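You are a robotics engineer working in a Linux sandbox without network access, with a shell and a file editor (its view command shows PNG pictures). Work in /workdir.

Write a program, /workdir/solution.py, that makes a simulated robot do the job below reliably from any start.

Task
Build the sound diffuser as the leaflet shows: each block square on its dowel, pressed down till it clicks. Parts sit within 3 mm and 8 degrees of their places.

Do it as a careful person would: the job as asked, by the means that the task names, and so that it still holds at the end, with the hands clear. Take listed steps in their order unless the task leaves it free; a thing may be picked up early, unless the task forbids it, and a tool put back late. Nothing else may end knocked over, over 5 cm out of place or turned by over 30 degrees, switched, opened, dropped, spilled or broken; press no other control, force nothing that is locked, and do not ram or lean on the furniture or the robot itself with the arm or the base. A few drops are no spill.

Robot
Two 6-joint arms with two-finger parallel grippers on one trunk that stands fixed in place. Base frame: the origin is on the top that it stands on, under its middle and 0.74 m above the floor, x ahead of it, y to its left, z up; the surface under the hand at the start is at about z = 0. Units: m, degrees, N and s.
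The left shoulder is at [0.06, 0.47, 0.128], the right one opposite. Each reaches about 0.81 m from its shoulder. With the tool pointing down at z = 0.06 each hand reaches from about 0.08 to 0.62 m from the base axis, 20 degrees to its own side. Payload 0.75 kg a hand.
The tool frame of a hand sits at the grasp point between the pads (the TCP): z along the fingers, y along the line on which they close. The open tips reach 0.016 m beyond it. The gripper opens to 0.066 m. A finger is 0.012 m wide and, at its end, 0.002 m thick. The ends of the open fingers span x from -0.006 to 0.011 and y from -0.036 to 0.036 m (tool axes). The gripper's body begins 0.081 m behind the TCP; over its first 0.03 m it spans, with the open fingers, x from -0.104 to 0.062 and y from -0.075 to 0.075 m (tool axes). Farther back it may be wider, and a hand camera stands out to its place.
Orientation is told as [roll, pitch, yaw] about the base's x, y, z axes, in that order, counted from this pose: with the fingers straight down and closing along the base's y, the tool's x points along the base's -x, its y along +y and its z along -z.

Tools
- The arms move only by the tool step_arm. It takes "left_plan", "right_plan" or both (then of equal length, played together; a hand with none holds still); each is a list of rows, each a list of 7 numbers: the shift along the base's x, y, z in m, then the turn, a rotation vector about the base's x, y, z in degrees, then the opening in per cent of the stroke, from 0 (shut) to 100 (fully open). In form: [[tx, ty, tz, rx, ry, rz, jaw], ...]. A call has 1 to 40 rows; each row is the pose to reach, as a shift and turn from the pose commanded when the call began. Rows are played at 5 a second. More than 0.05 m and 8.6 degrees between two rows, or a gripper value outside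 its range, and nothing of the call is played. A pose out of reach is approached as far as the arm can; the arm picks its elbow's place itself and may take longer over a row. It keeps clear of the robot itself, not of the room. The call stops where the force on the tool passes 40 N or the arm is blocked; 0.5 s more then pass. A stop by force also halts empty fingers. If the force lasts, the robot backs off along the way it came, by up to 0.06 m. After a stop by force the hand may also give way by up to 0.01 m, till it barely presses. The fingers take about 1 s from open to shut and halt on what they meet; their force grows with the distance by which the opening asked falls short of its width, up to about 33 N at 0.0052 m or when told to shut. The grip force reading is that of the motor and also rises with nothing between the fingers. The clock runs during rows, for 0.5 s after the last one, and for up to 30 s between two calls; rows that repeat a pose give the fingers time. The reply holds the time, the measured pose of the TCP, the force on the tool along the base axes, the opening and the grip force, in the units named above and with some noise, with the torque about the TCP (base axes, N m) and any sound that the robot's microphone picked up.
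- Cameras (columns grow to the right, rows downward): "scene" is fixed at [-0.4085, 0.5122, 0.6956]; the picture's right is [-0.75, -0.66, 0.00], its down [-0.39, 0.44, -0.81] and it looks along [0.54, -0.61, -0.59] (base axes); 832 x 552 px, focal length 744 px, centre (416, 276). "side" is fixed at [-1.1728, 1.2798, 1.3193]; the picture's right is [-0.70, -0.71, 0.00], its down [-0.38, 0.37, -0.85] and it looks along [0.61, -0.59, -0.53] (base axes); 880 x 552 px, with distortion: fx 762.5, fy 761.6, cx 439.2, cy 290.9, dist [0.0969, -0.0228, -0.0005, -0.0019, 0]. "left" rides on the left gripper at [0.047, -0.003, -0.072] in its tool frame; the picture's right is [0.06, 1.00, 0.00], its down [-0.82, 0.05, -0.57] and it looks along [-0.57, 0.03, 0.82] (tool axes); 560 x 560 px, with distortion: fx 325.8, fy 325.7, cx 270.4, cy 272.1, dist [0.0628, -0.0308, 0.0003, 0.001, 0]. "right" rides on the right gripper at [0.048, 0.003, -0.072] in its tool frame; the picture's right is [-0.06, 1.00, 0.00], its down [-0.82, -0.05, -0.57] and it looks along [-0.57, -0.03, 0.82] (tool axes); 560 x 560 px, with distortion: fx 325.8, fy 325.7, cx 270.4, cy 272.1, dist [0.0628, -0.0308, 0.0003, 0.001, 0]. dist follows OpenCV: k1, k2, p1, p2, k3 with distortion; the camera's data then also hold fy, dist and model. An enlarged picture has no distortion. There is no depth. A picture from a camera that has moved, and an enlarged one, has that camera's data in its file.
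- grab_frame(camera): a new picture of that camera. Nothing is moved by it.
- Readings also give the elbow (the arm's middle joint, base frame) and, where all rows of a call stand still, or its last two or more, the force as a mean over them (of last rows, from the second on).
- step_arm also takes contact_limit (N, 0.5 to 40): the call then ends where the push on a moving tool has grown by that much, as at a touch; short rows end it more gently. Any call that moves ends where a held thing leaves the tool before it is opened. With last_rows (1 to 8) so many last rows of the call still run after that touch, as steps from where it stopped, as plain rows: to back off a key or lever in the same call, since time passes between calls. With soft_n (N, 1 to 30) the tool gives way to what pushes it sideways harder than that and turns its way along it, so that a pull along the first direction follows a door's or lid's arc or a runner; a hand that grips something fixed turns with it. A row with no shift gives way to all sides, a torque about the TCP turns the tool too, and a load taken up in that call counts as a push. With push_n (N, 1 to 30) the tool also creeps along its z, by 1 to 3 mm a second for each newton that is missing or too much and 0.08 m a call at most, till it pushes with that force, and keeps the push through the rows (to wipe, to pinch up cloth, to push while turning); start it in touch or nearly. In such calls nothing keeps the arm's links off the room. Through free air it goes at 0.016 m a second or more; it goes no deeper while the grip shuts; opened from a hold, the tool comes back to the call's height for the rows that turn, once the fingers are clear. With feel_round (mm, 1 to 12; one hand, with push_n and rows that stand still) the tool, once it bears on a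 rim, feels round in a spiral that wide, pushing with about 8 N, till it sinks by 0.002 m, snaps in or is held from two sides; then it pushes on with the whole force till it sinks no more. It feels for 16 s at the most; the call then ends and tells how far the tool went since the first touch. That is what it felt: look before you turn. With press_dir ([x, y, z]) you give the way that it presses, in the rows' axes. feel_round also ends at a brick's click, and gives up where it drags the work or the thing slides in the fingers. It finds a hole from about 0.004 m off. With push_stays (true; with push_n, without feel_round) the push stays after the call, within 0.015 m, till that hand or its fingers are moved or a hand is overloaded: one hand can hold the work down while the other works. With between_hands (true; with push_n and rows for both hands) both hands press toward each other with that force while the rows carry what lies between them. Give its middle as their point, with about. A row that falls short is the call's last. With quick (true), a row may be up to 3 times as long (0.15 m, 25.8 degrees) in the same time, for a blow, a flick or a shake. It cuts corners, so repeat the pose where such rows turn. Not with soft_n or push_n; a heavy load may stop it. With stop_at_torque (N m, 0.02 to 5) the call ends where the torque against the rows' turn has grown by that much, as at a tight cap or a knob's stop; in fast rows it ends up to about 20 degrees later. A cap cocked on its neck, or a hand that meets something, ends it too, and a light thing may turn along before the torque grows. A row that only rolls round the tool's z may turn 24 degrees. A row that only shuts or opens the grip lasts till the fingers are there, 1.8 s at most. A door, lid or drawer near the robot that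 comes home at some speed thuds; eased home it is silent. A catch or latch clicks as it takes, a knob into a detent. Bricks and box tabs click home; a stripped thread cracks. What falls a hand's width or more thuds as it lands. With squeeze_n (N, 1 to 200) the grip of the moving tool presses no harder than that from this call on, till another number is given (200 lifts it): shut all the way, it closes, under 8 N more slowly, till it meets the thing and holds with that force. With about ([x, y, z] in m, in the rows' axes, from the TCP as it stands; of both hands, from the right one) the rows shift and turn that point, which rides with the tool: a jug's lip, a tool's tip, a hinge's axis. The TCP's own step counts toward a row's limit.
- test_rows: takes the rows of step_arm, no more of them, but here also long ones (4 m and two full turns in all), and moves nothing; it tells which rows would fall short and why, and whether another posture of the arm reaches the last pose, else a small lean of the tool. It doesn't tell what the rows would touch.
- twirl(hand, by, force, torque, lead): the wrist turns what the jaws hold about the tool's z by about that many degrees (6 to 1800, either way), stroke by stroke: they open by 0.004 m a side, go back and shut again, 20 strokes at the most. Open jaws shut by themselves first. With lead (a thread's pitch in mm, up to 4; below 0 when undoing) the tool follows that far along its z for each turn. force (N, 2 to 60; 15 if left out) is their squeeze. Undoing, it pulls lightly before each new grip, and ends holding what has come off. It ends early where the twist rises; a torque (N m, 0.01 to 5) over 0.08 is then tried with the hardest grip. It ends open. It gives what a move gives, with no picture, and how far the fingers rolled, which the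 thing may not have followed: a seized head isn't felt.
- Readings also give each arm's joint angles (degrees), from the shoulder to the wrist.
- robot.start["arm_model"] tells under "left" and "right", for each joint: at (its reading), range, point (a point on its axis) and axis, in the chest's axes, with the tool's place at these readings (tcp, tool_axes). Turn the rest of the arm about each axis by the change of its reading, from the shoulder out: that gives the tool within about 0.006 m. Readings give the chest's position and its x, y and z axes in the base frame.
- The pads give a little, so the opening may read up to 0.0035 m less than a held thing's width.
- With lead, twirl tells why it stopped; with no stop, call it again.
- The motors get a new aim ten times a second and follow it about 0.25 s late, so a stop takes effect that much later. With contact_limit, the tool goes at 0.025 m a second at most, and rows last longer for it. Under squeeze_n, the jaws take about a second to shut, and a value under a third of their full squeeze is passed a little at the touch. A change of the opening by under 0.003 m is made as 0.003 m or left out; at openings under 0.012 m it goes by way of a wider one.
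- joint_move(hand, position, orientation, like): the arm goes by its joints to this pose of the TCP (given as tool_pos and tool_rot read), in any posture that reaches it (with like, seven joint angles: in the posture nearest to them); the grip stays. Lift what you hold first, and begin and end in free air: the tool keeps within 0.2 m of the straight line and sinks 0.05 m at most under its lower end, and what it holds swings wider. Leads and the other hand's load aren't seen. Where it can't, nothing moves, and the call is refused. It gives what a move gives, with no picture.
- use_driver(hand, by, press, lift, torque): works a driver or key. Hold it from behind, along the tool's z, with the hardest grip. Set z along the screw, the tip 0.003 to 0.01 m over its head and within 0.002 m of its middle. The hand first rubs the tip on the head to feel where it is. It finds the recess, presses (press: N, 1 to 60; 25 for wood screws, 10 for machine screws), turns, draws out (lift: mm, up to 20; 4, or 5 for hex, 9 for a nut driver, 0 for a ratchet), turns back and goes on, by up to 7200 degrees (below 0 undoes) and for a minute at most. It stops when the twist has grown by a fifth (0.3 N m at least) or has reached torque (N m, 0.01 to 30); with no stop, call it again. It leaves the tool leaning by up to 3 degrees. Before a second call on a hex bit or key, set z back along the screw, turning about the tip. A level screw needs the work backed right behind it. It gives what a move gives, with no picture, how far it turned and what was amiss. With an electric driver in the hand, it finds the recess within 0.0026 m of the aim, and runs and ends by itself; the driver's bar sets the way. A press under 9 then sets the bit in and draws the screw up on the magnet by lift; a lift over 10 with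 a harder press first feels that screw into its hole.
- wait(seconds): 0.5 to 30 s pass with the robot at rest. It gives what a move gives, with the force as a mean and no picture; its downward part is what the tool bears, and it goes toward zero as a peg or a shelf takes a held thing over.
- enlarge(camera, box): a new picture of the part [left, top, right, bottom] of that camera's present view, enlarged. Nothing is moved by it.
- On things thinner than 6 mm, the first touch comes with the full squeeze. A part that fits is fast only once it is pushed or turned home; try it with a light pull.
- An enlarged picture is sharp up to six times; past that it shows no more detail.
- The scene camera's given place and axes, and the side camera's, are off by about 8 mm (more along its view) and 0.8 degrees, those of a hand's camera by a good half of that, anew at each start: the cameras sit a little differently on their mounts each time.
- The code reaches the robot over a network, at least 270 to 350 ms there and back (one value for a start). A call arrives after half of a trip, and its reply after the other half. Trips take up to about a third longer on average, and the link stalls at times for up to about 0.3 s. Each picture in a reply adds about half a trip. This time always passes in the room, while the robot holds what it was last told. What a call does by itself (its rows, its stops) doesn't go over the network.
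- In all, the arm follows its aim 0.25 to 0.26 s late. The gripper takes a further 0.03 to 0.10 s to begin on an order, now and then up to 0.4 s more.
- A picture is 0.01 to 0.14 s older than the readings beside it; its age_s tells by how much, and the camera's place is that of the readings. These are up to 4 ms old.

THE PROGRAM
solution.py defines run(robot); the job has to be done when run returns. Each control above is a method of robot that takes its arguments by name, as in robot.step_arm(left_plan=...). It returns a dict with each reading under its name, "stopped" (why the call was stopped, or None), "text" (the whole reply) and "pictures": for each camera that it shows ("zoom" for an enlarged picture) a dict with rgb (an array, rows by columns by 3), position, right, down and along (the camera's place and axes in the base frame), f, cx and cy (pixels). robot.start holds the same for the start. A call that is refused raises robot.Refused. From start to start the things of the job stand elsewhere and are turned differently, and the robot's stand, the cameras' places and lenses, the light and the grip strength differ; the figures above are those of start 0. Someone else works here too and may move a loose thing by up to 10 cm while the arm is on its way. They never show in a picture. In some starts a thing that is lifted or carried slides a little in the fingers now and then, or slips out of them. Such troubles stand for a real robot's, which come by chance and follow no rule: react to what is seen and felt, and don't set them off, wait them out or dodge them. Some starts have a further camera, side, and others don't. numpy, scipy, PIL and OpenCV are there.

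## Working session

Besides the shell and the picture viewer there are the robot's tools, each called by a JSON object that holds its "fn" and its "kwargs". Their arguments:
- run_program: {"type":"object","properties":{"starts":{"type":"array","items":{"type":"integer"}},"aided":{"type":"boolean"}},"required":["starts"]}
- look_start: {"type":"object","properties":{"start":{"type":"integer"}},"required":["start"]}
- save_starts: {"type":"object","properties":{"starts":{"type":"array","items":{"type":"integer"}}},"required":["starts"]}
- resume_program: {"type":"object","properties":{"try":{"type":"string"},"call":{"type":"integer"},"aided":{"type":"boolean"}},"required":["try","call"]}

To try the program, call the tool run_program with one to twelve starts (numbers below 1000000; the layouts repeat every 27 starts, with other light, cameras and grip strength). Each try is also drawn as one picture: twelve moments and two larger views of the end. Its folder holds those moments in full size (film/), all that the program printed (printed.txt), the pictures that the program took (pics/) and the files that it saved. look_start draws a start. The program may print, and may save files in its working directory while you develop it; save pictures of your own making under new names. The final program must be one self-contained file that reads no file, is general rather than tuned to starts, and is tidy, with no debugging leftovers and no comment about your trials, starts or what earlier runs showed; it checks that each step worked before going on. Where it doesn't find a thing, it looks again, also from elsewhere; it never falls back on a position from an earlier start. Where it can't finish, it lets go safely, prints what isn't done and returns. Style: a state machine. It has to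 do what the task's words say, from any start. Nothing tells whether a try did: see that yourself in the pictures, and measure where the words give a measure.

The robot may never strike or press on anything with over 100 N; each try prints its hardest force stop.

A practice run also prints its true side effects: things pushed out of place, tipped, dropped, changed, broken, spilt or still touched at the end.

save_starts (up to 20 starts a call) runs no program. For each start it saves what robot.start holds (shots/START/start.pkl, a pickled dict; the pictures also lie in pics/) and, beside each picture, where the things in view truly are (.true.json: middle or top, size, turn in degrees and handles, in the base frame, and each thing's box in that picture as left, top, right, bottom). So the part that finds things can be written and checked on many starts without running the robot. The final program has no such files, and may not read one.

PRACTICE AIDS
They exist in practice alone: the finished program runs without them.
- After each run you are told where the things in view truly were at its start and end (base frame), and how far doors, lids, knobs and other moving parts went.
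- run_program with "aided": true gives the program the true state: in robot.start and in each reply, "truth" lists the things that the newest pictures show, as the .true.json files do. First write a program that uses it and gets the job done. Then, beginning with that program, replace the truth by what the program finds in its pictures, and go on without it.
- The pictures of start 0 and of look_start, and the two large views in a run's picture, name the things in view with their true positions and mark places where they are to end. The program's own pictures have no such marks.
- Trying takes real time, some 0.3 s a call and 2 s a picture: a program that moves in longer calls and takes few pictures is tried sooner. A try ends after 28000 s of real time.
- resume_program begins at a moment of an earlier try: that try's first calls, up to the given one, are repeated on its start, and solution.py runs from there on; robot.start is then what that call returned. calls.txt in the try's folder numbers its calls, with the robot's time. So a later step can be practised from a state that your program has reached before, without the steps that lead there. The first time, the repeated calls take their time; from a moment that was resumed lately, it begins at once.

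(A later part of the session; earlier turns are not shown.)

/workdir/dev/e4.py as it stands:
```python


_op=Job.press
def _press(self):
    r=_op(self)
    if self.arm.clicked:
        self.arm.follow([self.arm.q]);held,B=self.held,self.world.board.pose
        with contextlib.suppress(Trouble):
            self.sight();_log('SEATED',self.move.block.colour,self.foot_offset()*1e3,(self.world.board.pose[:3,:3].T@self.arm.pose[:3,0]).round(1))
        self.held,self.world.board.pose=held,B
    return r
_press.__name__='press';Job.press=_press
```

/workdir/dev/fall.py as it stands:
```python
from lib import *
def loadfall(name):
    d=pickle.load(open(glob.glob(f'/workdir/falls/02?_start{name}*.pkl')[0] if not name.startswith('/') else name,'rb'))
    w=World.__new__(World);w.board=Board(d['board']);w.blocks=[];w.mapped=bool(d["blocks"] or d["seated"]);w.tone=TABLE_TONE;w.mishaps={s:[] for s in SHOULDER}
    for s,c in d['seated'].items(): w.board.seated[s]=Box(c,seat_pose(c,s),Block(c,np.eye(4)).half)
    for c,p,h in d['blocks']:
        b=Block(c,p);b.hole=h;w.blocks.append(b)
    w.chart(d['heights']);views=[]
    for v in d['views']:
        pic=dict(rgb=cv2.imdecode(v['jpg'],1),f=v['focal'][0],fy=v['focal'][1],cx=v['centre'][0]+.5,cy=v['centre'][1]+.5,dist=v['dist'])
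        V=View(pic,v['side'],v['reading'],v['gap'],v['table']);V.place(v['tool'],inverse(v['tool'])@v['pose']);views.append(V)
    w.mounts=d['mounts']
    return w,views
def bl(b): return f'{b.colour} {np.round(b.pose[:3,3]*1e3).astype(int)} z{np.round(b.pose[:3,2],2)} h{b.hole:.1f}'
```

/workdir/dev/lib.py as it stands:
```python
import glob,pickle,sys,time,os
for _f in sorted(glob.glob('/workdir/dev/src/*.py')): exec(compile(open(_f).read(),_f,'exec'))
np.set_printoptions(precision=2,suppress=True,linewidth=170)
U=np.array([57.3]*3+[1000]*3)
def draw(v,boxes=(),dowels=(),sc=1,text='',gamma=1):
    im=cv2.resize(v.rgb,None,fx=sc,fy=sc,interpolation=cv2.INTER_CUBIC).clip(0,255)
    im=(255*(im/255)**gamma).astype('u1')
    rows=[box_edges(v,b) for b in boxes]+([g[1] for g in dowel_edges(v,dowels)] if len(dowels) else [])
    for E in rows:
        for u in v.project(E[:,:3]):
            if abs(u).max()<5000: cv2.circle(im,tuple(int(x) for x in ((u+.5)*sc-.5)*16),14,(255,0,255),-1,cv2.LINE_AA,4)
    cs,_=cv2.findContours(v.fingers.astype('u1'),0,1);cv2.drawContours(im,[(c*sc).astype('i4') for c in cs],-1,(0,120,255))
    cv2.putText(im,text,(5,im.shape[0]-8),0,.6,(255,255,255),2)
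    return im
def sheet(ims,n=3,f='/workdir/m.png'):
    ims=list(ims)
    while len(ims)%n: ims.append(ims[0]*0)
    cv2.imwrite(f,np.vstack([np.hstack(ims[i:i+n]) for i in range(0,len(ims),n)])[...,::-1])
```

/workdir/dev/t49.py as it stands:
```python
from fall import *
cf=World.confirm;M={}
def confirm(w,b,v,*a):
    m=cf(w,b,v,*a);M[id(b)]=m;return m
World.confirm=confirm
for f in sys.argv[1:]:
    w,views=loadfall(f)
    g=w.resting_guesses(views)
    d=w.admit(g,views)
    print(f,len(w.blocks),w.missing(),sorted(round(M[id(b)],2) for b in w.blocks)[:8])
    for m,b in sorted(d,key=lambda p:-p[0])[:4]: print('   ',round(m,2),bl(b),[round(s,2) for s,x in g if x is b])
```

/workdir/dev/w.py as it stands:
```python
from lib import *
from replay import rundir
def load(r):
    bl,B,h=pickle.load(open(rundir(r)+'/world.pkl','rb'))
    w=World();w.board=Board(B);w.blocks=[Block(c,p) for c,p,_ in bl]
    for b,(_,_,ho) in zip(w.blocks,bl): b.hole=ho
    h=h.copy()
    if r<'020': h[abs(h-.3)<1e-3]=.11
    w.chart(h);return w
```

```bash
cd /workdir/dev; python3 t49.py 28_0070 29_0068 46_0067 63_0068 66_0067 67_0068 68_0067; cat build.sh; sed -n 1,200p mock.py
```

```text
28_0070 20 [] [0.85, 0.9, 0.93, 0.94, 0.95, 0.97, 0.97, 0.97]
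29_0068 20 [] [0.93, 0.94, 0.94, 0.94, 0.95, 0.95, 0.95, 0.96]
46_0067 20 [] [0.9, 0.94, 0.96, 0.97, 0.97, 0.97, 0.98, 0.98]
63_0068 20 [] [0.93, 0.94, 0.94, 0.94, 0.95, 0.95, 0.96, 0.96]
66_0067 20 [] [0.9, 0.93, 0.93, 0.97, 0.97, 0.98, 0.98, 0.98]
67_0068 20 [] [0.83, 0.87, 0.89, 0.89, 0.9, 0.92, 0.93, 0.94]
68_0067 20 [] [0.93, 0.93, 0.93, 0.94, 0.94, 0.94, 0.95, 0.96]
#!/bin/bash
# build.sh            -> final solution; build.sh probe.py -> sources plus a dev run()
cd /workdir/dev; cat src/*.py $@ > ../solution.py; python3 -m py_compile ../solution.py && wc -l ../solution.py
"""mock.py run [fault rate]: the whole job on a perfect arm with perfect eyes; finds Python errors and planning gaps."""
from w import *
import lib,replay,random
G=vars(lib)
class Mock:
    class Refused(Exception): pass
    def __init__(s,start): s.start=start;s.n=0;s.t=0;s.job=None;s.state={k:v for k,v in start.items() if k!='pictures'}
    def reply(s,side=None,pose=None,jaw=None):
        s.n+=1;st=s.state
        if pose is not None:
            q=solve(side,pose);p=forward(side,q+SAG*weight_torque(q))
            st[side+'_tool_pos']=p[:3,3].tolist();st[side+'_tool_rot']=Rotation.from_matrix(p[:3,:3]@DOWN).as_euler('xyz',degrees=True).tolist()
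        fr=sys._getframe();names=[]
        while fr: names.append(fr.f_code.co_name);fr=fr.f_back
        if jaw is not None:
            holding=jaw==0 and 'slide' not in names and 'tamp' not in names and ('take' in names or s.job.held is not None) and 'touch' not in names
            st[side+'_finger_gap']=.0367 if holding else jaw*.00066;st[side+'_grasp_force']=30 if holding else 0
        stopped='blocked' if s.job.world.mapped and pose is not None and random.random()<FAULT else None
        return {**st,'text':'heard: snap' if 'bear_down' in names and random.random()>20*FAULT else '','stopped':stopped,'pictures':s.start['pictures']}
    def step_arm(s,**kw):
        side='left' if 'left_plan' in kw else 'right';rows=np.array(kw[side+'_plan']);assert len(rows)<=40;s.t+=len(rows)/5+1
        c=s.job.arms[side].command;return s.reply(side,displaced(c,[*rows[-1,3:6]*DEG,*rows[-1,:3]]),rows[-1,6])
    def joint_move(s,hand,position,orientation,like): return s.reply(hand,frame(Rotation.from_euler('xyz',orientation,degrees=True).as_matrix()@DOWN,position))
    def grab_frame(s,camera): s.t+=1;return s.reply()
def stub():
    def fit(self,view,guess,*a,**k): self.pose,self.support,self.count=guess,1.,200
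    Fit.__init__=fit
    def vinit(self,picture,side,reading,gap,table): self.side,self.reading,self.gap,self.table=side,reading,gap,table
    def vplace(self,tool,mount): self.tool,self.pose=tool,tool@mount
    View.__init__,View.place=vinit,vplace
    G['hole_evidence']=lambda *a:1.;World.forget=lambda *a:[];World.find_missing=lambda *a:[]
    Board.search=lambda b,v,*a:Fit(v,b.pose,0)
FAULT=0
def mockrun(w,start):
    R=Mock(start);G['_R']=R;G['_LF']=open(f'/tmp/mock{os.getpid()}.txt','w');j=R.job=Job(R);j.world=w;w.mapped=True;j.study=j.choose;t0=time.process_time()
    j.run();print('seated',len(w.board.seated),'calls',R.n,'sim',round(R.t),'cpu',round(time.process_time()-t0),flush=True)
def setup():
    stub()
    for f in ('trace.py',*os.environ.get('EXTRA','e4.py').split()): exec(open('/workdir/dev/'+f).read(),G)
    G['_install']()
if __name__=='__main__':
    runs=[a for a in sys.argv[1:] if '_' in a];FAULT=float(([a for a in sys.argv[1:] if '_' not in a]+[0])[0]);setup();os.chdir('/tmp')
    for r in runs: print(r,end=' ');mockrun(load(r),next(replay.records(r))[3])
```

```bash
cd /workdir/dev; cat lib.py | head -30; (python3 mock.py 023_start0 > /tmp/m0.txt 2>&1 &  python3 mock.py 023_start2 0.01 > /tmp/m2.txt 2>&1; wait; tail -5 /tmp/m0.txt; tail -30 /tmp/m2.txt | cut -c1-200)
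```

```text
import glob,pickle,sys,time,os
for _f in sorted(glob.glob('/workdir/dev/src/*.py')): exec(compile(open(_f).read(),_f,'exec'))
np.set_printoptions(precision=2,suppress=True,linewidth=170)
U=np.array([57.3]*3+[1000]*3)
def draw(v,boxes=(),dowels=(),sc=1,text='',gamma=1):
    im=cv2.resize(v.rgb,None,fx=sc,fy=sc,interpolation=cv2.INTER_CUBIC).clip(0,255)
    im=(255*(im/255)**gamma).astype('u1')
    rows=[box_edges(v,b) for b in boxes]+([g[1] for g in dowel_edges(v,dowels)] if len(dowels) else [])
    for E in rows:
        for u in v.project(E[:,:3]):
            if abs(u).max()<5000: cv2.circle(im,tuple(int(x) for x in ((u+.5)*sc-.5)*16),14,(255,0,255),-1,cv2.LINE_AA,4)
    cs,_=cv2.findContours(v.fingers.astype('u1'),0,1);cv2.drawContours(im,[(c*sc).astype('i4') for c in cs],-1,(0,120,255))
    cv2.putText(im,text,(5,im.shape[0]-8),0,.6,(255,255,255),2)
    return im
def sheet(ims,n=3,f='/workdir/m.png'):
    ims=list(ims)
    while len(ims)%n: ims.append(ims[0]*0)
    cv2.imwrite(f,np.vstack([np.hstack(ims[i:i+n]) for i in range(0,len(ims),n)])[...,::-1])
023_start0 [820] All blocks are pressed home.
seated 20 calls 820 sim 1649 cpu 194
023_start2 [11] take: blocked
[177] insert: blocked
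[232] press: blocked
[235] release: blocked
[332] take: blocked
[386] approach: blocked
[581] insert: blocked
[591] search: blocked
[689] set_down: blocked
[827] approach: blocked
[858] approach: blocked
[870] search: blocked
[957] approach: blocked
[1074] enter: blocked
[1125] All blocks are pressed home.
seated 20 calls 1125 sim 2264 cpu 271
```

```bash
cd /workdir/dev; cp -r src src_v5; cat e7.py; ./build.sh trace.py e7.py
```

```text
# dev: lets blocks fall over the board, and leaves one block unpressed
_lu=Job.line_up;_pr=Job.press;_S={'n':0,'rng':None,'done':set()}
def _line_up(self):
    if _S['rng'] is None:
        r=_S['rng']=np.random.default_rng(int(abs(self.world.board.pose[0,3])*1e7))
        _S['drops']={int(4*k+r.integers(4)) for k in range(5)}|{int(r.integers(8,20))};_S['skip']={int(r.integers(20)),int(r.integers(20))}
    n=len(self.world.board.seated);r=_S['rng']
    if n in _S['drops'] and n not in _S['done']:
        _S['done'].add(n)
        goal=self.posture(self.over_seat(entry_height(self.world.board,self.move.end.slot)+0.012))
        path=find_way(self.world,self.arm.side,self.arm.q,goal,self.tool_points(),self.obstacles())
        over=[k for k,q in enumerate(path) if (abs((inverse(self.world.board.pose)@forward(self.arm.side,q)@self.held)[:2,3])<SLAB[:2]).all()]
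        k=over[r.integers(len(over))]
        self.arm.follow(path[:k+1]);_log('DROP',n,self.move.block.colour,self.move.end.slot,(inverse(self.world.board.pose)@self.arm.pose@self.held)[:3,3]*1e3)
        self.arm.grip(80);self.arm.grip(80);raise Trouble('dev drop')
    return _lu(self)
def _press2(self):
    n=len(self.world.board.seated)
    if n in _S['skip'] and not self.arm.clicked:
        _S['skip'].discard(n);_log('SKIP PRESS');return self.release
    return _pr(self)
_line_up.__name__='line_up';_press2.__name__='press';Job.line_up=_line_up;Job.press=_press2
1960 ../solution.py
```

{"fn": "run_program", "kwargs": {"starts": [56,58,95,94,54,55,57,59,60,61,62,64]}}

```text
start 56: the program ran to its end; ended at 3092 s after 1405 calls; force stops 0; side effects: none; picture: runs/026_start56/film.png
truly, at the start (base frame, m): dowel board middle [0.331, 0.0, 0.02], turned -92.0 degrees; cream block middle [0.191, -0.153, 0.015], turned -3.0 degrees; cream block middle [0.118, 0.061, 0.015], turned -86.0 degrees; cream block middle [0.333, 0.256, 0.015], turned 176.0 degrees; cream block middle [0.156, -0.232, 0.015], turned 33.0 degrees; yellow block middle [0.098, -0.134, 0.019], turned -39.0 degrees; yellow block middle [0.189, 0.25, 0.019], turned -95.0 degrees; yellow block middle [0.473, -0.458, 0.019], turned 175.0 degrees; yellow block middle [0.119, 0.14, 0.019], turned 72.0 degrees; red block middle [0.298, -0.222, 0.019], turned -56.0 degrees; red block middle [0.27, -0.447, 0.019], turned 130.0 degrees; red block middle [0.109, -0.337, 0.019], turned 155.0 degrees; red block middle [0.094, 0.272, 0.019], turned -73.0 degrees; teal block middle [0.327, -0.309, 0.019], turned 10.0 degrees; teal block middle [0.337, 0.169, 0.019], turned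 -12.0 degrees; teal block middle [0.142, -0.027, 0.019], turned -36.0 degrees
truly, at the end (base frame, m): dowel board middle [0.331, 0.001, 0.02], turned -92.0 degrees; cream block middle [0.295, 0.082, 0.042], turned -2.0 degrees; cream block middle [0.33, -0.039, 0.042], turned -92.0 degrees; cream block middle [0.252, 0.004, 0.042], turned 88.0 degrees; cream block middle [0.373, 0.039, 0.042], turned 88.0 degrees; yellow block middle [0.37, -0.041, 0.052], turned 88.0 degrees; yellow block middle [0.293, 0.042, 0.052], turned 178.0 degrees; yellow block middle [0.329, -0.079, 0.052], turned -93.0 degrees; yellow block middle [0.25, -0.036, 0.052], turned -2.0 degrees; red block middle [0.253, 0.044, 0.062], turned -92.0 degrees; red block middle [0.332, 0.001, 0.062], turned -2.0 degrees; red block middle [0.289, -0.078, 0.062], turned 88.0 degrees; red block middle [0.375, 0.079, 0.062], turned -92.0 degrees; teal block middle [0.372, -0.001, 0.072], turned 88.0 degrees; teal block middle [0.292, 0.002, 0.072], turned 178.0 degrees; teal block middle [0.249, -0.076, 0.072], turned 88.0 degrees
[145] line_up: dev drop
[285] line_up: dev drop
[512] line_up: dev drop
[648] take: the right arm would meet the robot's body
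[667] take: the right arm would meet the robot's body
[866] line_up: dev drop
[1054] line_up: dev drop
[1086] approach: the brown block isn't where it was
[1153] peek: the brown block isn't where it was
[1223] line_up: dev drop
[1405] All blocks are pressed home.
seated 20 cpu 432

start 58: the program ran to its end; ended at 3202 s after 1458 calls; force stops 0; side effects: none; picture: runs/026_start58/film.png
truly, at the start (base frame, m): dowel board middle [0.286, 0.06, 0.02], turned -90.0 degrees; cream block middle [0.383, 0.318, 0.015], turned -29.0 degrees; cream block middle [0.438, -0.157, 0.015], turned 109.0 degrees; cream block middle [0.201, 0.325, 0.015], turned 36.0 degrees; cream block middle [0.154, -0.352, 0.015], turned -152.0 degrees; yellow block middle [0.267, -0.315, 0.019], turned -171.0 degrees; yellow block middle [0.061, 0.248, 0.019], turned -99.0 degrees; yellow block middle [0.303, -0.135, 0.019], turned -42.0 degrees; yellow block middle [0.417, 0.226, 0.019], turned -7.0 degrees; red block middle [0.114, -0.001, 0.019], turned 147.0 degrees; red block middle [0.326, -0.209, 0.019], turned 1.0 degrees; red block middle [0.432, -0.331, 0.019], turned 100.0 degrees; red block middle [0.27, 0.25, 0.019], turned -11.0 degrees; teal block middle [0.427, -0.249, 0.019], turned -155.0 degrees; teal block middle [0.086, 0.14, 0.019], turned 134.0 degrees; teal block middle [0.114, -0.267, 0.019], turned -160.0 degrees
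truly, at the end (base frame, m): dowel board middle [0.286, 0.06, 0.02], turned -90.0 degrees; cream block middle [0.207, 0.06, 0.042], turned -90.0 degrees; cream block middle [0.287, 0.02, 0.042], turned -90.0 degrees; cream block middle [0.247, 0.14, 0.042], turned 90.0 degrees; cream block middle [0.327, 0.1, 0.042], turned -180.0 degrees; yellow block middle [0.287, -0.02, 0.052], turned 0.0 degrees; yellow block middle [0.327, 0.02, 0.052], turned 0.0 degrees; yellow block middle [0.207, 0.02, 0.052], turned 180.0 degrees; yellow block middle [0.247, 0.1, 0.052], turned 0.0 degrees; red block middle [0.287, 0.06, 0.062], turned -90.0 degrees; red block middle [0.207, 0.1, 0.062], turned 90.0 degrees; red block middle [0.247, -0.02, 0.062], turned 90.0 degrees; red block middle [0.327, 0.14, 0.062], turned 0.0 degrees; teal block middle [0.207, -0.02, 0.072], turned 90.0 degrees; teal block middle [0.287, 0.14, 0.072], turned -90.0 degrees; teal block middle [0.327, 0.06, 0.072], turned -180.0 degrees
[81] line_up: dev drop
[343] line_up: dev drop
[501] line_up: dev drop
[893] line_up: dev drop
[1090] approach: a block has been moved
[1181] line_up: dev drop
[1376] line_up: dev drop
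[1458] All blocks are pressed home.
seated 20 cpu 527

start 95: the program ran to its end; ended at 1737 s after 805 calls; force stops 0; side effects: none; picture: runs/026_start95/film.png
truly, at the start (base frame, m): dowel board middle [0.313, 0.057, 0.02], turned 1.0 degrees; cream block middle [0.428, 0.319, 0.015], turned 174.0 degrees; cream block middle [0.081, 0.041, 0.015], turned 180.0 degrees; cream block middle [0.096, 0.266, 0.015], turned -20.0 degrees; cream block middle [0.148, 0.05, 0.015], turned 152.0 degrees; yellow block middle [0.021, -0.139, 0.019], turned 59.0 degrees; yellow block middle [0.401, 0.231, 0.019], turned -103.0 degrees; yellow block middle [0.071, -0.308, 0.019], turned 77.0 degrees; yellow block middle [0.2, 0.258, 0.019], turned 158.0 degrees; red block middle [0.202, -0.117, 0.019], turned 119.0 degrees; red block middle [0.474, -0.196, 0.019], turned -51.0 degrees; red block middle [0.329, -0.292, 0.019], turned 92.0 degrees; red block middle [0.328, 0.346, 0.019], turned 134.0 degrees; teal block middle [0.449, -0.401, 0.019], turned -178.0 degrees; teal block middle [0.083, 0.141, 0.019], turned 156.0 degrees; teal block middle [0.34, -0.182, 0.019], turned 18.0 degrees
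truly, at the end (base frame, m): dowel board middle [0.312, 0.058, 0.02], turned 1.0 degrees; cream block middle [0.233, 0.018, 0.042], turned 91.0 degrees; cream block middle [0.352, 0.06, 0.042], turned -89.0 degrees; cream block middle [0.314, -0.021, 0.042], turned 91.0 degrees; cream block middle [0.272, 0.098, 0.042], turned -179.0 degrees; yellow block middle [0.352, 0.1, 0.052], turned 1.0 degrees; yellow block middle [0.354, -0.02, 0.052], turned 91.0 degrees; yellow block middle [0.273, 0.018, 0.052], turned -179.0 degrees; yellow block middle [0.392, 0.06, 0.052], turned -179.0 degrees; red block middle [0.274, -0.022, 0.062], turned -179.0 degrees; red block middle [0.312, 0.059, 0.062], turned -179.0 degrees; red block middle [0.232, 0.098, 0.062], turned 0.0 degrees; red block middle [0.332, 0.018, 0.058], turned -103.0 degrees; teal block middle [0.449, -0.401, 0.019], turned -178.0 degrees; teal block middle [0.083, 0.141, 0.019], turned 156.0 degrees; teal block middle [0.34, -0.182, 0.019], turned 18.0 degrees
[80] line_up: dev drop
[248] line_up: dev drop
[636] line_up: dev drop
[664] choose: no way to take a red block
[674] choose: no way to take a red block
[684] choose: no way to take a red block
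[694] choose: no way to take a red block
[704] choose: no way to take a red block
[714] choose: no way to take a red block
[724] choose: no way to take a red block
[734] choose: no way to take a red block
[744] choose: no way to take a red block
[754] choose: no way to take a red block
[764] choose: no way to take a red block
[774] choose: no way to take a red block
[784] choose: no way to take a red block
[794] choose: no way to take a red block
[805] Not done: 1 red, 4 teal, 4 brown blocks are still to be fitted.
seated 11 cpu 209

start 94: the program ran to its end; ended at 2908 s after 1329 calls; force stops 0; side effects: none; picture: runs/026_start94/film.png
truly, at the start (base frame, m): dowel board middle [0.374, -0.074, 0.02], turned 97.0 degrees; cream block middle [0.116, 0.173, 0.015], turned 110.0 degrees; cream block middle [0.186, -0.004, 0.015], turned -79.0 degrees; cream block middle [0.476, 0.221, 0.015], turned 52.0 degrees; cream block middle [0.177, -0.135, 0.015], turned -92.0 degrees; yellow block middle [0.34, -0.399, 0.019], turned -94.0 degrees; yellow block middle [0.24, 0.149, 0.019], turned 31.0 degrees; yellow block middle [0.065, -0.302, 0.019], turned 21.0 degrees; yellow block middle [0.346, 0.087, 0.019], turned -178.0 degrees; red block middle [0.086, -0.194, 0.019], turned -143.0 degrees; red block middle [0.209, -0.466, 0.019], turned -137.0 degrees; red block middle [0.183, -0.242, 0.019], turned -69.0 degrees; red block middle [0.466, 0.124, 0.019], turned -46.0 degrees; teal block middle [0.319, -0.259, 0.019], turned -2.0 degrees; teal block middle [0.328, 0.231, 0.019], turned -83.0 degrees; teal block middle [0.428, -0.275, 0.019], turned 47.0 degrees
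truly, at the end (base frame, m): dowel board middle [0.373, -0.075, 0.02], turned 97.0 degrees; cream block middle [0.337, -0.119, 0.042], turned 7.0 degrees; cream block middle [0.452, -0.065, 0.042], turned -173.0 degrees; cream block middle [0.367, -0.035, 0.042], turned 7.0 degrees; cream block middle [0.422, -0.149, 0.042], turned -173.0 degrees; yellow block middle [0.328, -0.04, 0.052], turned -173.0 degrees; yellow block middle [0.447, -0.025, 0.052], turned -173.0 degrees; yellow block middle [0.417, -0.11, 0.052], turned -173.0 degrees; yellow block middle [0.362, 0.005, 0.052], turned -173.0 degrees; red block middle [0.456, -0.105, 0.062], turned 7.0 degrees; red block middle [0.372, -0.075, 0.062], turned 7.0 degrees; red block middle [0.342, -0.159, 0.062], turned -172.0 degrees; red block middle [0.402, 0.01, 0.062], turned 97.0 degrees; teal block middle [0.382, -0.154, 0.072], turned 97.0 degrees; teal block middle [0.412, -0.07, 0.072], turned 97.0 degrees; teal block middle [0.442, 0.014, 0.072], turned -83.0 degrees
[74] take: missed the cream block
[140] line_up: dev drop
[338] line_up: dev drop
[466] line_up: dev drop
[819] line_up: dev drop
[1175] line_up: dev drop
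[1188] choose: no way to take a brown block
[1198] choose: no way to take a brown block
[1208] choose: no way to take a brown block
[1218] choose: no way to take a brown block
[1228] choose: no way to take a brown block
[1238] choose: no way to take a brown block
[1248] choose: no way to take a brown block
[1258] choose: no way to take a brown block
[1268] choose: no way to take a brown block
[1278] choose: no way to take a brown block
[1288] choose: no way to take a brown block
[1298] choose: no way to take a brown block
[1308] choose: no way to take a brown block
[1318] choose: no way to take a brown block
[1329] Not done: 1 brown blocks are still to be fitted.
seated 19 cpu 359

start 54: the program ran to its end; ended at 2798 s after 1319 calls; force stops 0; side effects: none; picture: runs/026_start54/film.png
truly, at the start (base frame, m): dowel board middle [0.336, 0.01, 0.02], turned -90.0 degrees; cream block middle [0.392, 0.184, 0.015], turned 127.0 degrees; cream block middle [0.4, -0.17, 0.015], turned -36.0 degrees; cream block middle [0.121, 0.105, 0.015], turned -60.0 degrees; cream block middle [0.046, -0.321, 0.015], turned -71.0 degrees; yellow block middle [0.451, -0.455, 0.019], turned -12.0 degrees; yellow block middle [0.121, 0.025, 0.019], turned 114.0 degrees; yellow block middle [0.289, -0.156, 0.019], turned -35.0 degrees; yellow block middle [0.217, 0.187, 0.019], turned 126.0 degrees; red block middle [0.123, -0.111, 0.019], turned -164.0 degrees; red block middle [0.498, -0.364, 0.019], turned -50.0 degrees; red block middle [0.356, -0.516, 0.019], turned -156.0 degrees; red block middle [0.221, 0.279, 0.019], turned -41.0 degrees; teal block middle [0.484, -0.003, 0.019], turned -93.0 degrees; teal block middle [0.348, 0.27, 0.019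], turned -142.0 degrees; teal block middle [0.258, -0.365, 0.019], turned 51.0 degrees
truly, at the end (base frame, m): dowel board middle [0.335, 0.01, 0.02], turned -90.0 degrees; cream block middle [0.256, 0.01, 0.042], turned 90.0 degrees; cream block middle [0.296, 0.09, 0.042], turned 0.0 degrees; cream block middle [0.336, -0.03, 0.042], turned -90.0 degrees; cream block middle [0.376, 0.05, 0.042], turned 0.0 degrees; yellow block middle [0.376, -0.03, 0.052], turned 89.0 degrees; yellow block middle [0.296, 0.05, 0.052], turned 180.0 degrees; yellow block middle [0.256, -0.03, 0.052], turned 0.0 degrees; yellow block middle [0.335, -0.07, 0.052], turned 179.0 degrees; red block middle [0.376, 0.09, 0.062], turned 0.0 degrees; red block middle [0.295, -0.07, 0.062], turned 180.0 degrees; red block middle [0.336, 0.01, 0.062], turned 89.0 degrees; red block middle [0.256, 0.05, 0.062], turned 90.0 degrees; teal block middle [0.255, -0.07, 0.072], turned -90.0 degrees; teal block middle [0.296, 0.01, 0.072], turned -91.0 degrees; teal block middle [0.336, 0.09, 0.072], turned 179.0 degrees
[100] line_up: dev drop
[405] line_up: dev drop
[595] line_up: dev drop
[801] line_up: dev drop
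[899] line_up: dev drop
[1127] line_up: dev drop
[1319] All blocks are pressed home.
seated 20 cpu 343

start 55: the program ran to its end; ended at 2904 s after 1309 calls; force stops 0; side effects: none; picture: runs/026_start55/film.png
truly, at the start (base frame, m): dowel board middle [0.237, 0.035, 0.02], turned 91.0 degrees; cream block middle [0.315, 0.222, 0.015], turned -83.0 degrees; cream block middle [0.149, -0.176, 0.015], turned -39.0 degrees; cream block middle [0.178, 0.229, 0.015], turned 149.0 degrees; cream block middle [0.397, -0.081, 0.015], turned 31.0 degrees; yellow block middle [0.476, -0.358, 0.019], turned -8.0 degrees; yellow block middle [0.097, 0.26, 0.019], turned 153.0 degrees; yellow block middle [0.494, -0.08, 0.019], turned 177.0 degrees; yellow block middle [0.488, 0.177, 0.019], turned 0.0 degrees; red block middle [0.393, -0.199, 0.019], turned -106.0 degrees; red block middle [0.137, -0.252, 0.019], turned 179.0 degrees; red block middle [0.235, -0.37, 0.019], turned -85.0 degrees; red block middle [0.496, 0.354, 0.019], turned -144.0 degrees; teal block middle [0.478, 0.083, 0.019], turned -86.0 degrees; teal block middle [0.403, 0.257, 0.019], turned -159.0 degrees; teal block middle [0.449, -0.49, 0.019], turned -162.0 degrees
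truly, at the end (base frame, m): dowel board middle [0.237, 0.035, 0.02], turned 91.0 degrees; cream block middle [0.316, 0.037, 0.042], turned 91.0 degrees; cream block middle [0.196, -0.005, 0.042], turned 1.0 degrees; cream block middle [0.277, -0.044, 0.042], turned 91.0 degrees; cream block middle [0.235, 0.075, 0.042], turned 91.0 degrees; yellow block middle [0.234, 0.115, 0.052], turned -89.0 degrees; yellow block middle [0.315, 0.077, 0.052], turned 1.0 degrees; yellow block middle [0.195, 0.075, 0.052], turned -89.0 degrees; yellow block middle [0.276, -0.004, 0.052], turned -89.0 degrees; red block middle [0.197, -0.045, 0.062], turned 1.0 degrees; red block middle [0.274, 0.116, 0.062], turned -179.0 degrees; red block middle [0.236, 0.035, 0.062], turned -179.0 degrees; red block middle [0.316, -0.003, 0.062], turned -89.0 degrees; teal block middle [0.237, -0.045, 0.072], turned 91.0 degrees; teal block middle [0.196, 0.035, 0.072], turned -89.0 degrees; teal block middle [0.276, 0.036, 0.072], turned 1.0 degrees
[83] line_up: dev drop
[137] approach: the cream block isn't where it was
[411] line_up: dev drop
[553] line_up: dev drop
[702] choose: no red block in sight
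[903] line_up: dev drop
[1054] line_up: dev drop
[1309] All blocks are pressed home.
seated 20 cpu 403

start 57: the program ran to its end; ended at 2533 s after 1187 calls; force stops 0; side effects: none; picture: runs/026_start57/film.png
truly, at the start (base frame, m): dowel board middle [0.323, 0.001, 0.02], turned -92.0 degrees; cream block middle [0.317, 0.182, 0.015], turned 60.0 degrees; cream block middle [0.579, -0.316, 0.015], turned -116.0 degrees; cream block middle [0.521, 0.368, 0.015], turned -136.0 degrees; cream block middle [0.12, -0.044, 0.015], turned -37.0 degrees; yellow block middle [0.414, -0.254, 0.019], turned -179.0 degrees; yellow block middle [0.425, 0.248, 0.019], turned -165.0 degrees; yellow block middle [0.343, -0.174, 0.019], turned -154.0 degrees; yellow block middle [0.198, 0.169, 0.019], turned 94.0 degrees; red block middle [0.315, -0.252, 0.019], turned 6.0 degrees; red block middle [0.25, -0.493, 0.019], turned 148.0 degrees; red block middle [0.081, -0.23, 0.019], turned 160.0 degrees; red block middle [0.057, 0.111, 0.019], turned -110.0 degrees; teal block middle [0.345, -0.397, 0.019], turned 98.0 degrees; teal block middle [0.369, 0.311, 0.019], turned 178.0 degrees; teal block middle [0.496, -0.131, 0.019], turned -114.0 degrees
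truly, at the end (base frame, m): dowel board middle [0.323, 0.001, 0.02], turned -92.0 degrees; cream block middle [0.244, 0.004, 0.042], turned -2.0 degrees; cream block middle [0.287, 0.083, 0.042], turned 179.0 degrees; cream block middle [0.365, 0.04, 0.042], turned 178.0 degrees; cream block middle [0.322, -0.039, 0.042], turned 88.0 degrees; yellow block middle [0.285, 0.043, 0.052], turned 178.0 degrees; yellow block middle [0.321, -0.079, 0.052], turned -2.0 degrees; yellow block middle [0.362, -0.04, 0.052], turned -2.0 degrees; yellow block middle [0.242, -0.036, 0.052], turned -92.0 degrees; red block middle [0.367, 0.08, 0.062], turned 178.0 degrees; red block middle [0.281, -0.077, 0.062], turned 88.0 degrees; red block middle [0.245, 0.044, 0.062], turned -2.0 degrees; red block middle [0.324, 0.001, 0.062], turned 178.0 degrees; teal block middle [0.241, -0.076, 0.072], turned -92.0 degrees; teal block middle [0.364, 0.0, 0.072], turned 88.0 degrees; teal block middle [0.284, 0.003, 0.072], turned -92.0 degrees
[118] line_up: dev drop
[253] line_up: dev drop
[424] line_up: dev drop
[698] line_up: dev drop
[956] line_up: dev drop
[1187] All blocks are pressed home.
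seated 20 cpu 327

start 59: the program ran to its end; ended at 3066 s after 1383 calls; force stops 0; side effects: none; picture: runs/026_start59/film.png
truly, at the start (base frame, m): dowel board middle [0.336, 0.06, 0.02], turned -90.0 degrees; cream block middle [0.103, 0.279, 0.015], turned 73.0 degrees; cream block middle [0.264, -0.225, 0.015], turned -53.0 degrees; cream block middle [0.381, 0.288, 0.015], turned 105.0 degrees; cream block middle [0.156, 0.004, 0.015], turned -127.0 degrees; yellow block middle [0.068, -0.14, 0.019], turned 125.0 degrees; yellow block middle [0.451, 0.245, 0.019], turned -21.0 degrees; yellow block middle [0.153, -0.151, 0.019], turned 83.0 degrees; yellow block middle [0.227, 0.26, 0.019], turned -15.0 degrees; red block middle [0.321, -0.11, 0.019], turned 51.0 degrees; red block middle [0.342, -0.434, 0.019], turned 4.0 degrees; red block middle [0.457, -0.363, 0.019], turned 36.0 degrees; red block middle [0.164, 0.111, 0.019], turned 3.0 degrees; teal block middle [0.116, -0.245, 0.019], turned 117.0 degrees; teal block middle [0.502, 0.41, 0.019], turned -154.0 degrees; teal block middle [0.431, -0.248, 0.019], turned -32.0 degrees
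truly, at the end (base frame, m): dowel board middle [0.336, 0.06, 0.02], turned -90.0 degrees; cream block middle [0.297, 0.14, 0.042], turned -179.0 degrees; cream block middle [0.377, 0.1, 0.042], turned 0.0 degrees; cream block middle [0.257, 0.06, 0.042], turned 90.0 degrees; cream block middle [0.337, 0.02, 0.042], turned -90.0 degrees; yellow block middle [0.377, 0.02, 0.052], turned -90.0 degrees; yellow block middle [0.297, 0.1, 0.052], turned 1.0 degrees; yellow block middle [0.337, -0.02, 0.052], turned 0.0 degrees; yellow block middle [0.257, 0.02, 0.052], turned 0.0 degrees; red block middle [0.297, -0.02, 0.062], turned 90.0 degrees; red block middle [0.337, 0.06, 0.062], turned 1.0 degrees; red block middle [0.377, 0.14, 0.062], turned 180.0 degrees; red block middle [0.257, 0.1, 0.062], turned 0.0 degrees; teal block middle [0.257, -0.02, 0.072], turned -90.0 degrees; teal block middle [0.297, 0.06, 0.072], turned -90.0 degrees; teal block middle [0.377, 0.06, 0.072], turned 0.0 degrees
[118] line_up: dev drop
[235] line_up: dev drop
[635] line_up: dev drop
[724] line_up: dev drop
[932] line_up: the board isn't where it was
[961] line_up: the board isn't where it was
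[990] line_up: the board isn't where it was
[1020] line_up: the board isn't where it was
[1049] line_up: the board isn't where it was
[1078] line_up: the board isn't where it was
[1107] line_up: the board isn't where it was
[1136] line_up: the board isn't where it was
[1165] line_up: the board isn't where it was
[1194] line_up: the board isn't where it was
[1224] line_up: the board isn't where it was
[1253] line_up: the board isn't where it was
[1282] line_up: the board isn't where it was
[1313] line_up: the board isn't where it was
[1344] line_up: the board isn't where it was
[1373] line_up: the board isn't where it was
[1383] Not done: 1 teal, 4 brown blocks are still to be fitted.
seated 15 cpu 381

start 60: the program ran to its end; ended at 2883 s after 1392 calls; force stops 0; side effects: none; picture: runs/026_start60/film.png
truly, at the start (base frame, m): dowel board middle [0.286, 0.01, 0.02], turned -90.0 degrees; cream block middle [0.545, 0.276, 0.015], turned -47.0 degrees; cream block middle [0.221, -0.47, 0.015], turned -62.0 degrees; cream block middle [0.359, 0.283, 0.015], turned 89.0 degrees; cream block middle [0.256, -0.328, 0.015], turned 64.0 degrees; yellow block middle [0.365, -0.483, 0.019], turned -27.0 degrees; yellow block middle [0.13, 0.217, 0.019], turned -143.0 degrees; yellow block middle [0.106, -0.029, 0.019], turned -62.0 degrees; yellow block middle [0.12, 0.129, 0.019], turned 77.0 degrees; red block middle [0.467, -0.455, 0.019], turned 19.0 degrees; red block middle [0.408, -0.155, 0.019], turned 158.0 degrees; red block middle [0.129, -0.266, 0.019], turned -40.0 degrees; red block middle [0.035, 0.223, 0.019], turned -143.0 degrees; teal block middle [0.245, -0.22, 0.019], turned -172.0 degrees; teal block middle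 [0.442, -0.06, 0.019], turned -95.0 degrees; teal block middle [0.038, -0.258, 0.019], turned 68.0 degrees
truly, at the end (base frame, m): dowel board middle [0.285, 0.01, 0.02], turned -90.0 degrees; cream block middle [0.286, -0.03, 0.042], turned -90.0 degrees; cream block middle [0.206, 0.01, 0.042], turned 180.0 degrees; cream block middle [0.326, 0.05, 0.042], turned 180.0 degrees; cream block middle [0.247, 0.09, 0.042], turned -90.0 degrees; yellow block middle [0.326, -0.03, 0.052], turned 90.0 degrees; yellow block middle [0.246, 0.05, 0.052], turned 0.0 degrees; yellow block middle [0.286, -0.07, 0.052], turned -90.0 degrees; yellow block middle [0.206, -0.03, 0.052], turned -180.0 degrees; red block middle [0.246, -0.07, 0.062], turned 90.0 degrees; red block middle [0.327, 0.09, 0.062], turned 1.0 degrees; red block middle [0.286, 0.01, 0.062], turned 90.0 degrees; red block middle [0.206, 0.05, 0.062], turned 90.0 degrees; teal block middle [0.326, 0.01, 0.072], turned 0.0 degrees; teal block middle [0.287, 0.09, 0.072], turned 0.0 degrees; teal block middle [0.246, 0.01, 0.072], turned -90.0 degrees
[85] take: missed the cream block
[152] line_up: dev drop
[505] line_up: dev drop
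[694] line_up: dev drop
[887] line_up: dev drop
[1076] line_up: dev drop
[1318] line_up: dev drop
[1392] All blocks are pressed home.
seated 20 cpu 278

start 61: the program ran to its end; ended at 3226 s after 1533 calls; force stops 0; side effects: none; picture: runs/026_start61/film.png
truly, at the start (base frame, m): dowel board middle [0.377, 0.037, 0.02], turned -94.0 degrees; cream block middle [0.164, 0.169, 0.015], turned -92.0 degrees; cream block middle [0.234, -0.343, 0.015], turned -63.0 degrees; cream block middle [0.259, 0.29, 0.015], turned 82.0 degrees; cream block middle [0.285, -0.163, 0.015], turned -106.0 degrees; yellow block middle [0.348, -0.197, 0.019], turned -93.0 degrees; yellow block middle [0.159, 0.288, 0.019], turned 37.0 degrees; yellow block middle [0.206, 0.084, 0.019], turned 122.0 degrees; yellow block middle [0.594, 0.381, 0.019], turned 44.0 degrees; red block middle [0.078, 0.088, 0.019], turned -86.0 degrees; red block middle [0.433, -0.425, 0.019], turned -113.0 degrees; red block middle [0.098, -0.083, 0.019], turned -177.0 degrees; red block middle [0.342, 0.227, 0.019], turned -5.0 degrees; teal block middle [0.423, -0.216, 0.019], turned -107.0 degrees; teal block middle [0.375, 0.331, 0.019], turned -153.0 degrees; teal block middle [0.56, -0.174, 0.019], turned 155.0 degrees
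truly, at the end (base frame, m): dowel board middle [0.375, 0.038, 0.02], turned -94.0 degrees; cream block middle [0.342, 0.12, 0.042], turned -94.0 degrees; cream block middle [0.419, 0.075, 0.042], turned -94.0 degrees; cream block middle [0.373, -0.002, 0.042], turned -4.0 degrees; cream block middle [0.296, 0.043, 0.042], turned -94.0 degrees; yellow block middle [0.413, -0.005, 0.052], turned 86.0 degrees; yellow block middle [0.339, 0.08, 0.052], turned -94.0 degrees; yellow block middle [0.293, 0.003, 0.052], turned 86.0 degrees; yellow block middle [0.37, -0.042, 0.052], turned -94.0 degrees; red block middle [0.299, 0.083, 0.062], turned 86.0 degrees; red block middle [0.331, -0.039, 0.062], turned 86.0 degrees; red block middle [0.376, 0.038, 0.062], turned 86.0 degrees; red block middle [0.421, 0.115, 0.062], turned -4.0 degrees; teal block middle [0.336, 0.041, 0.072], turned -94.0 degrees; teal block middle [0.416, 0.035, 0.072], turned 86.0 degrees; teal block middle [0.382, 0.118, 0.072], turned -4.0 degrees
[124] line_up: dev drop
[272] line_up: dev drop
[528] line_up: dev drop
[804] insert: the red block doesn't go down
[883] line_up: dev drop
[983] line_up: dev drop
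[1255] line_up: dev drop
[1330] take: stopped in row 5 (right hand): the held thing left the tool; the
[1533] All blocks are pressed home.
seated 20 cpu 383

start 62: the program ran to its end; ended at 2998 s after 1396 calls; force stops 0; side effects: none; picture: runs/026_start62/film.png
truly, at the start (base frame, m): dowel board middle [0.336, 0.01, 0.02], turned -90.0 degrees; cream block middle [0.264, 0.276, 0.015], turned -87.0 degrees; cream block middle [0.123, 0.169, 0.015], turned 16.0 degrees; cream block middle [0.18, 0.252, 0.015], turned -180.0 degrees; cream block middle [0.373, -0.383, 0.015], turned -47.0 degrees; yellow block middle [0.271, -0.246, 0.019], turned 58.0 degrees; yellow block middle [0.118, -0.055, 0.019], turned 25.0 degrees; yellow block middle [0.146, -0.171, 0.019], turned -176.0 degrees; yellow block middle [0.562, 0.27, 0.019], turned 160.0 degrees; red block middle [0.137, -0.312, 0.019], turned 97.0 degrees; red block middle [0.22, -0.148, 0.019], turned -101.0 degrees; red block middle [0.304, -0.454, 0.019], turned 102.0 degrees; red block middle [0.404, 0.226, 0.019], turned 62.0 degrees; teal block middle [0.608, -0.342, 0.019], turned 31.0 degrees; teal block middle [0.116, 0.023, 0.019], turned 19.0 degrees; teal block middle [0.486, -0.016, 0.019], turned 47.0 degrees
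truly, at the end (base frame, m): dowel board middle [0.335, 0.009, 0.02], turned -89.0 degrees; cream block middle [0.336, -0.031, 0.042], turned 91.0 degrees; cream block middle [0.295, 0.088, 0.042], turned 1.0 degrees; cream block middle [0.375, 0.049, 0.042], turned -179.0 degrees; cream block middle [0.256, 0.008, 0.042], turned 1.0 degrees; yellow block middle [0.376, -0.031, 0.052], turned 90.0 degrees; yellow block middle [0.256, -0.032, 0.052], turned 1.0 degrees; yellow block middle [0.336, -0.071, 0.052], turned 0.0 degrees; yellow block middle [0.295, 0.048, 0.052], turned -179.0 degrees; red block middle [0.255, 0.048, 0.062], turned -89.0 degrees; red block middle [0.336, 0.009, 0.062], turned 91.0 degrees; red block middle [0.296, -0.072, 0.062], turned 90.0 degrees; red block middle [0.375, 0.089, 0.062], turned 0.0 degrees; teal block middle [0.376, 0.009, 0.072], turned 1.0 degrees; teal block middle [0.335, 0.089, 0.072], turned 1.0 degrees; teal block middle [0.296, 0.008, 0.072], turned -90.0 degrees
[79] line_up: dev drop
[317] line_up: dev drop
[476] line_up: dev drop
[610] line_up: stopped in row 5 (right hand): the held thing left the tool; 
[834] line_up: dev drop
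[1013] line_up: dev drop
[1081] peek: the brown block isn't where it was
[1262] set_down: stopped in row 5 (right hand): the held thing left the tool;
[1310] line_up: dev drop
[1396] All blocks are pressed home.
seated 20 cpu 386

start 64: the program ran to its end; ended at 2927 s after 1337 calls; force stops 0; side effects: none; picture: runs/026_start64/film.png
truly, at the start (base frame, m): dowel board middle [0.336, 0.01, 0.02], turned -90.0 degrees; cream block middle [0.489, -0.024, 0.015], turned -43.0 degrees; cream block middle [0.156, 0.034, 0.015], turned -94.0 degrees; cream block middle [0.089, 0.035, 0.015], turned -10.0 degrees; cream block middle [0.397, -0.272, 0.015], turned 116.0 degrees; yellow block middle [0.148, -0.149, 0.019], turned -28.0 degrees; yellow block middle [0.301, 0.219, 0.019], turned -21.0 degrees; yellow block middle [0.4, -0.168, 0.019], turned -119.0 degrees; yellow block middle [0.347, 0.304, 0.019], turned -169.0 degrees; red block middle [0.324, -0.291, 0.019], turned -72.0 degrees; red block middle [0.047, -0.258, 0.019], turned -56.0 degrees; red block middle [0.175, -0.339, 0.019], turned 100.0 degrees; red block middle [0.161, -0.069, 0.019], turned -43.0 degrees; teal block middle [0.461, -0.408, 0.019], turned -53.0 degrees; teal block middle [0.206, 0.179, 0.019], turned -13.0 degrees; teal block middle [0.313, -0.388, 0.019], turned 132.0 degrees
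truly, at the end (base frame, m): dowel board middle [0.335, 0.01, 0.02], turned -90.0 degrees; cream block middle [0.336, -0.03, 0.042], turned -89.0 degrees; cream block middle [0.256, 0.009, 0.042], turned -89.0 degrees; cream block middle [0.376, 0.05, 0.042], turned -90.0 degrees; cream block middle [0.295, 0.089, 0.042], turned -180.0 degrees; yellow block middle [0.337, -0.07, 0.052], turned 1.0 degrees; yellow block middle [0.296, 0.049, 0.052], turned 0.0 degrees; yellow block middle [0.256, -0.031, 0.052], turned 0.0 degrees; yellow block middle [0.376, -0.03, 0.052], turned 0.0 degrees; red block middle [0.336, 0.01, 0.062], turned 0.0 degrees; red block middle [0.256, 0.049, 0.062], turned 91.0 degrees; red block middle [0.297, -0.071, 0.062], turned -90.0 degrees; red block middle [0.375, 0.09, 0.062], turned -90.0 degrees; teal block middle [0.376, 0.01, 0.072], turned -89.0 degrees; teal block middle [0.335, 0.09, 0.072], turned 90.0 degrees; teal block middle [0.257, -0.071, 0.072], turned -90.0 degrees
[80] line_up: dev drop
[341] line_up: dev drop
[548] line_up: dev drop
[637] line_up: dev drop
[843] line_up: dev drop
[1026] line_up: dev drop
[1111] line_up: the brown block has slid to the fingertips
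[1140] line_up: stopped in row 5 (right hand): the held thing left the tool; 
[1337] All blocks are pressed home.
seated 20 cpu 403
```

```bash
cd /workdir/dev; cat tr.sh; ./tr.sh 026_start59 915 1000 | cut -c1-220 | head -90
```

```text
#!/bin/bash
# tr.sh run from to
awk -v a=$2 -v b=$3 '{n=substr($1,2)+0} n>=a && n<=b' /workdir/runs/$1/trace.txt | cut -c1-${4:-165}
[915 2137]  hold fits1 sup0.98 n98 [-0.   0.4 -0.1  0.   0.  -0.2]
[919 2144] MOVE teal [ 533 -232   45] z[0. 0. 1.] yaw-90 h2.0 right lean40 r0 d7 0.59 1.19 (1, 0) [334.7 140.4  73.3] cpu336
[922 2152]  seen fits2 sup1.00 n46 [ 0.1 -0.  -0.3 -0.2  0.7  0.5] 4.1
[927 2161]    settle 3 0.26
[930 2165]  hold fits2 sup0.97 n73 [ 0.1  0.5 -0.2 -0.4  0.1 -0.2]
[932 2172]  hold fits1 sup1.00 n76 [-0.2 -0.5 -0.2  0.1  0.1  0. ]
[932 2172]  board fits7 sup1.00 n11 [0. 0. 0. 0. 0. 0.]
[932 2172] !! line_up: the board isn't where it was
[935 2176]  hold fits1 sup1.00 n76 [ 0.   0.1  0.   0.  -0.   0. ]
[937 2182]  hold fits1 sup0.96 n73 [ 0.1  0.4  0.1  0.2 -0.  -0. ]
[943 2194]  search right 0.83/255 [323.7  61.4  29.4] -89.79
[943 2194]  board fits7 sup0.84 n257 [-0.   0.   0.   0.   0.  -0.1]
[951 2208] SEARCHED missing [] new [] gone []
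[951 2208] MOVE teal [ 533 -230   45] z[0. 0. 1.] yaw0 h2.0 right lean40 r0 d7 0.59 2.69 (1, 0) [335.5 141.4  74.4] cpu339
[954 2214]  seen fits2 sup1.00 n45 [ 0.  -0.  -0.4 -0.  -0.8  0.6] 4.2
[956 2219]    settle 0 0.72
[959 2222]  hold fits2 sup1.00 n75 [-0.6  0.3 -0.  -1.6  0.5  0. ]
[961 2229]  hold fits1 sup0.99 n74 [-0.1 -0.5 -0.2  0.1  0.1  0. ]
[961 2229]  board fits7 sup1.00 n10 [0. 0. 0. 0. 0. 0.]
[961 2229] !! line_up: the board isn't where it was
[964 2233]  hold fits1 sup0.95 n71 [-0.   0.1  0.   0.   0.   0.1]
[966 2239]  hold fits1 sup0.97 n73 [ 0.1  0.7  0.2  0.2 -0.1 -0.2]
[972 2252]  search right 0.81/251 [322.6  59.7  28. ] -89.78
[972 2252]  board fits7 sup0.81 n251 [ 0. -0. -0.  0.  0. -0.]
[980 2266] SEARCHED missing [] new [] gone []
[980 2266] MOVE teal [ 534 -231   45] z[0. 0. 1.] yaw0 h2.0 right lean40 r0 d7 0.59 4.19 (1, 0) [334.4 139.9  72.8] cpu342
[983 2272]  seen fits2 sup0.94 n46 [ 0.1  0.1  0.2  0.4 -1.3 -0.6] 3.6
[985 2277]    settle 0 0.56
[988 2281]  hold fits2 sup0.97 n74 [-0.1  0.1 -0.2 -1.3  0.2 -1.1]
[990 2287]  hold fits1 sup0.96 n73 [-0.1 -0.1 -0.   0.1  0.1  0. ]
[990 2287]  board fits7 sup1.00 n11 [0. 0. 0. 0. 0. 0.]
[990 2287] !! line_up: the board isn't where it was
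[993 2291]  hold fits1 sup1.00 n76 [ 0.  0.  0.  0. -0. -0.]
[995 2297]  hold fits1 sup1.00 n77 [ 0.   0.2  0.1  0.3 -0.   0. ]
```

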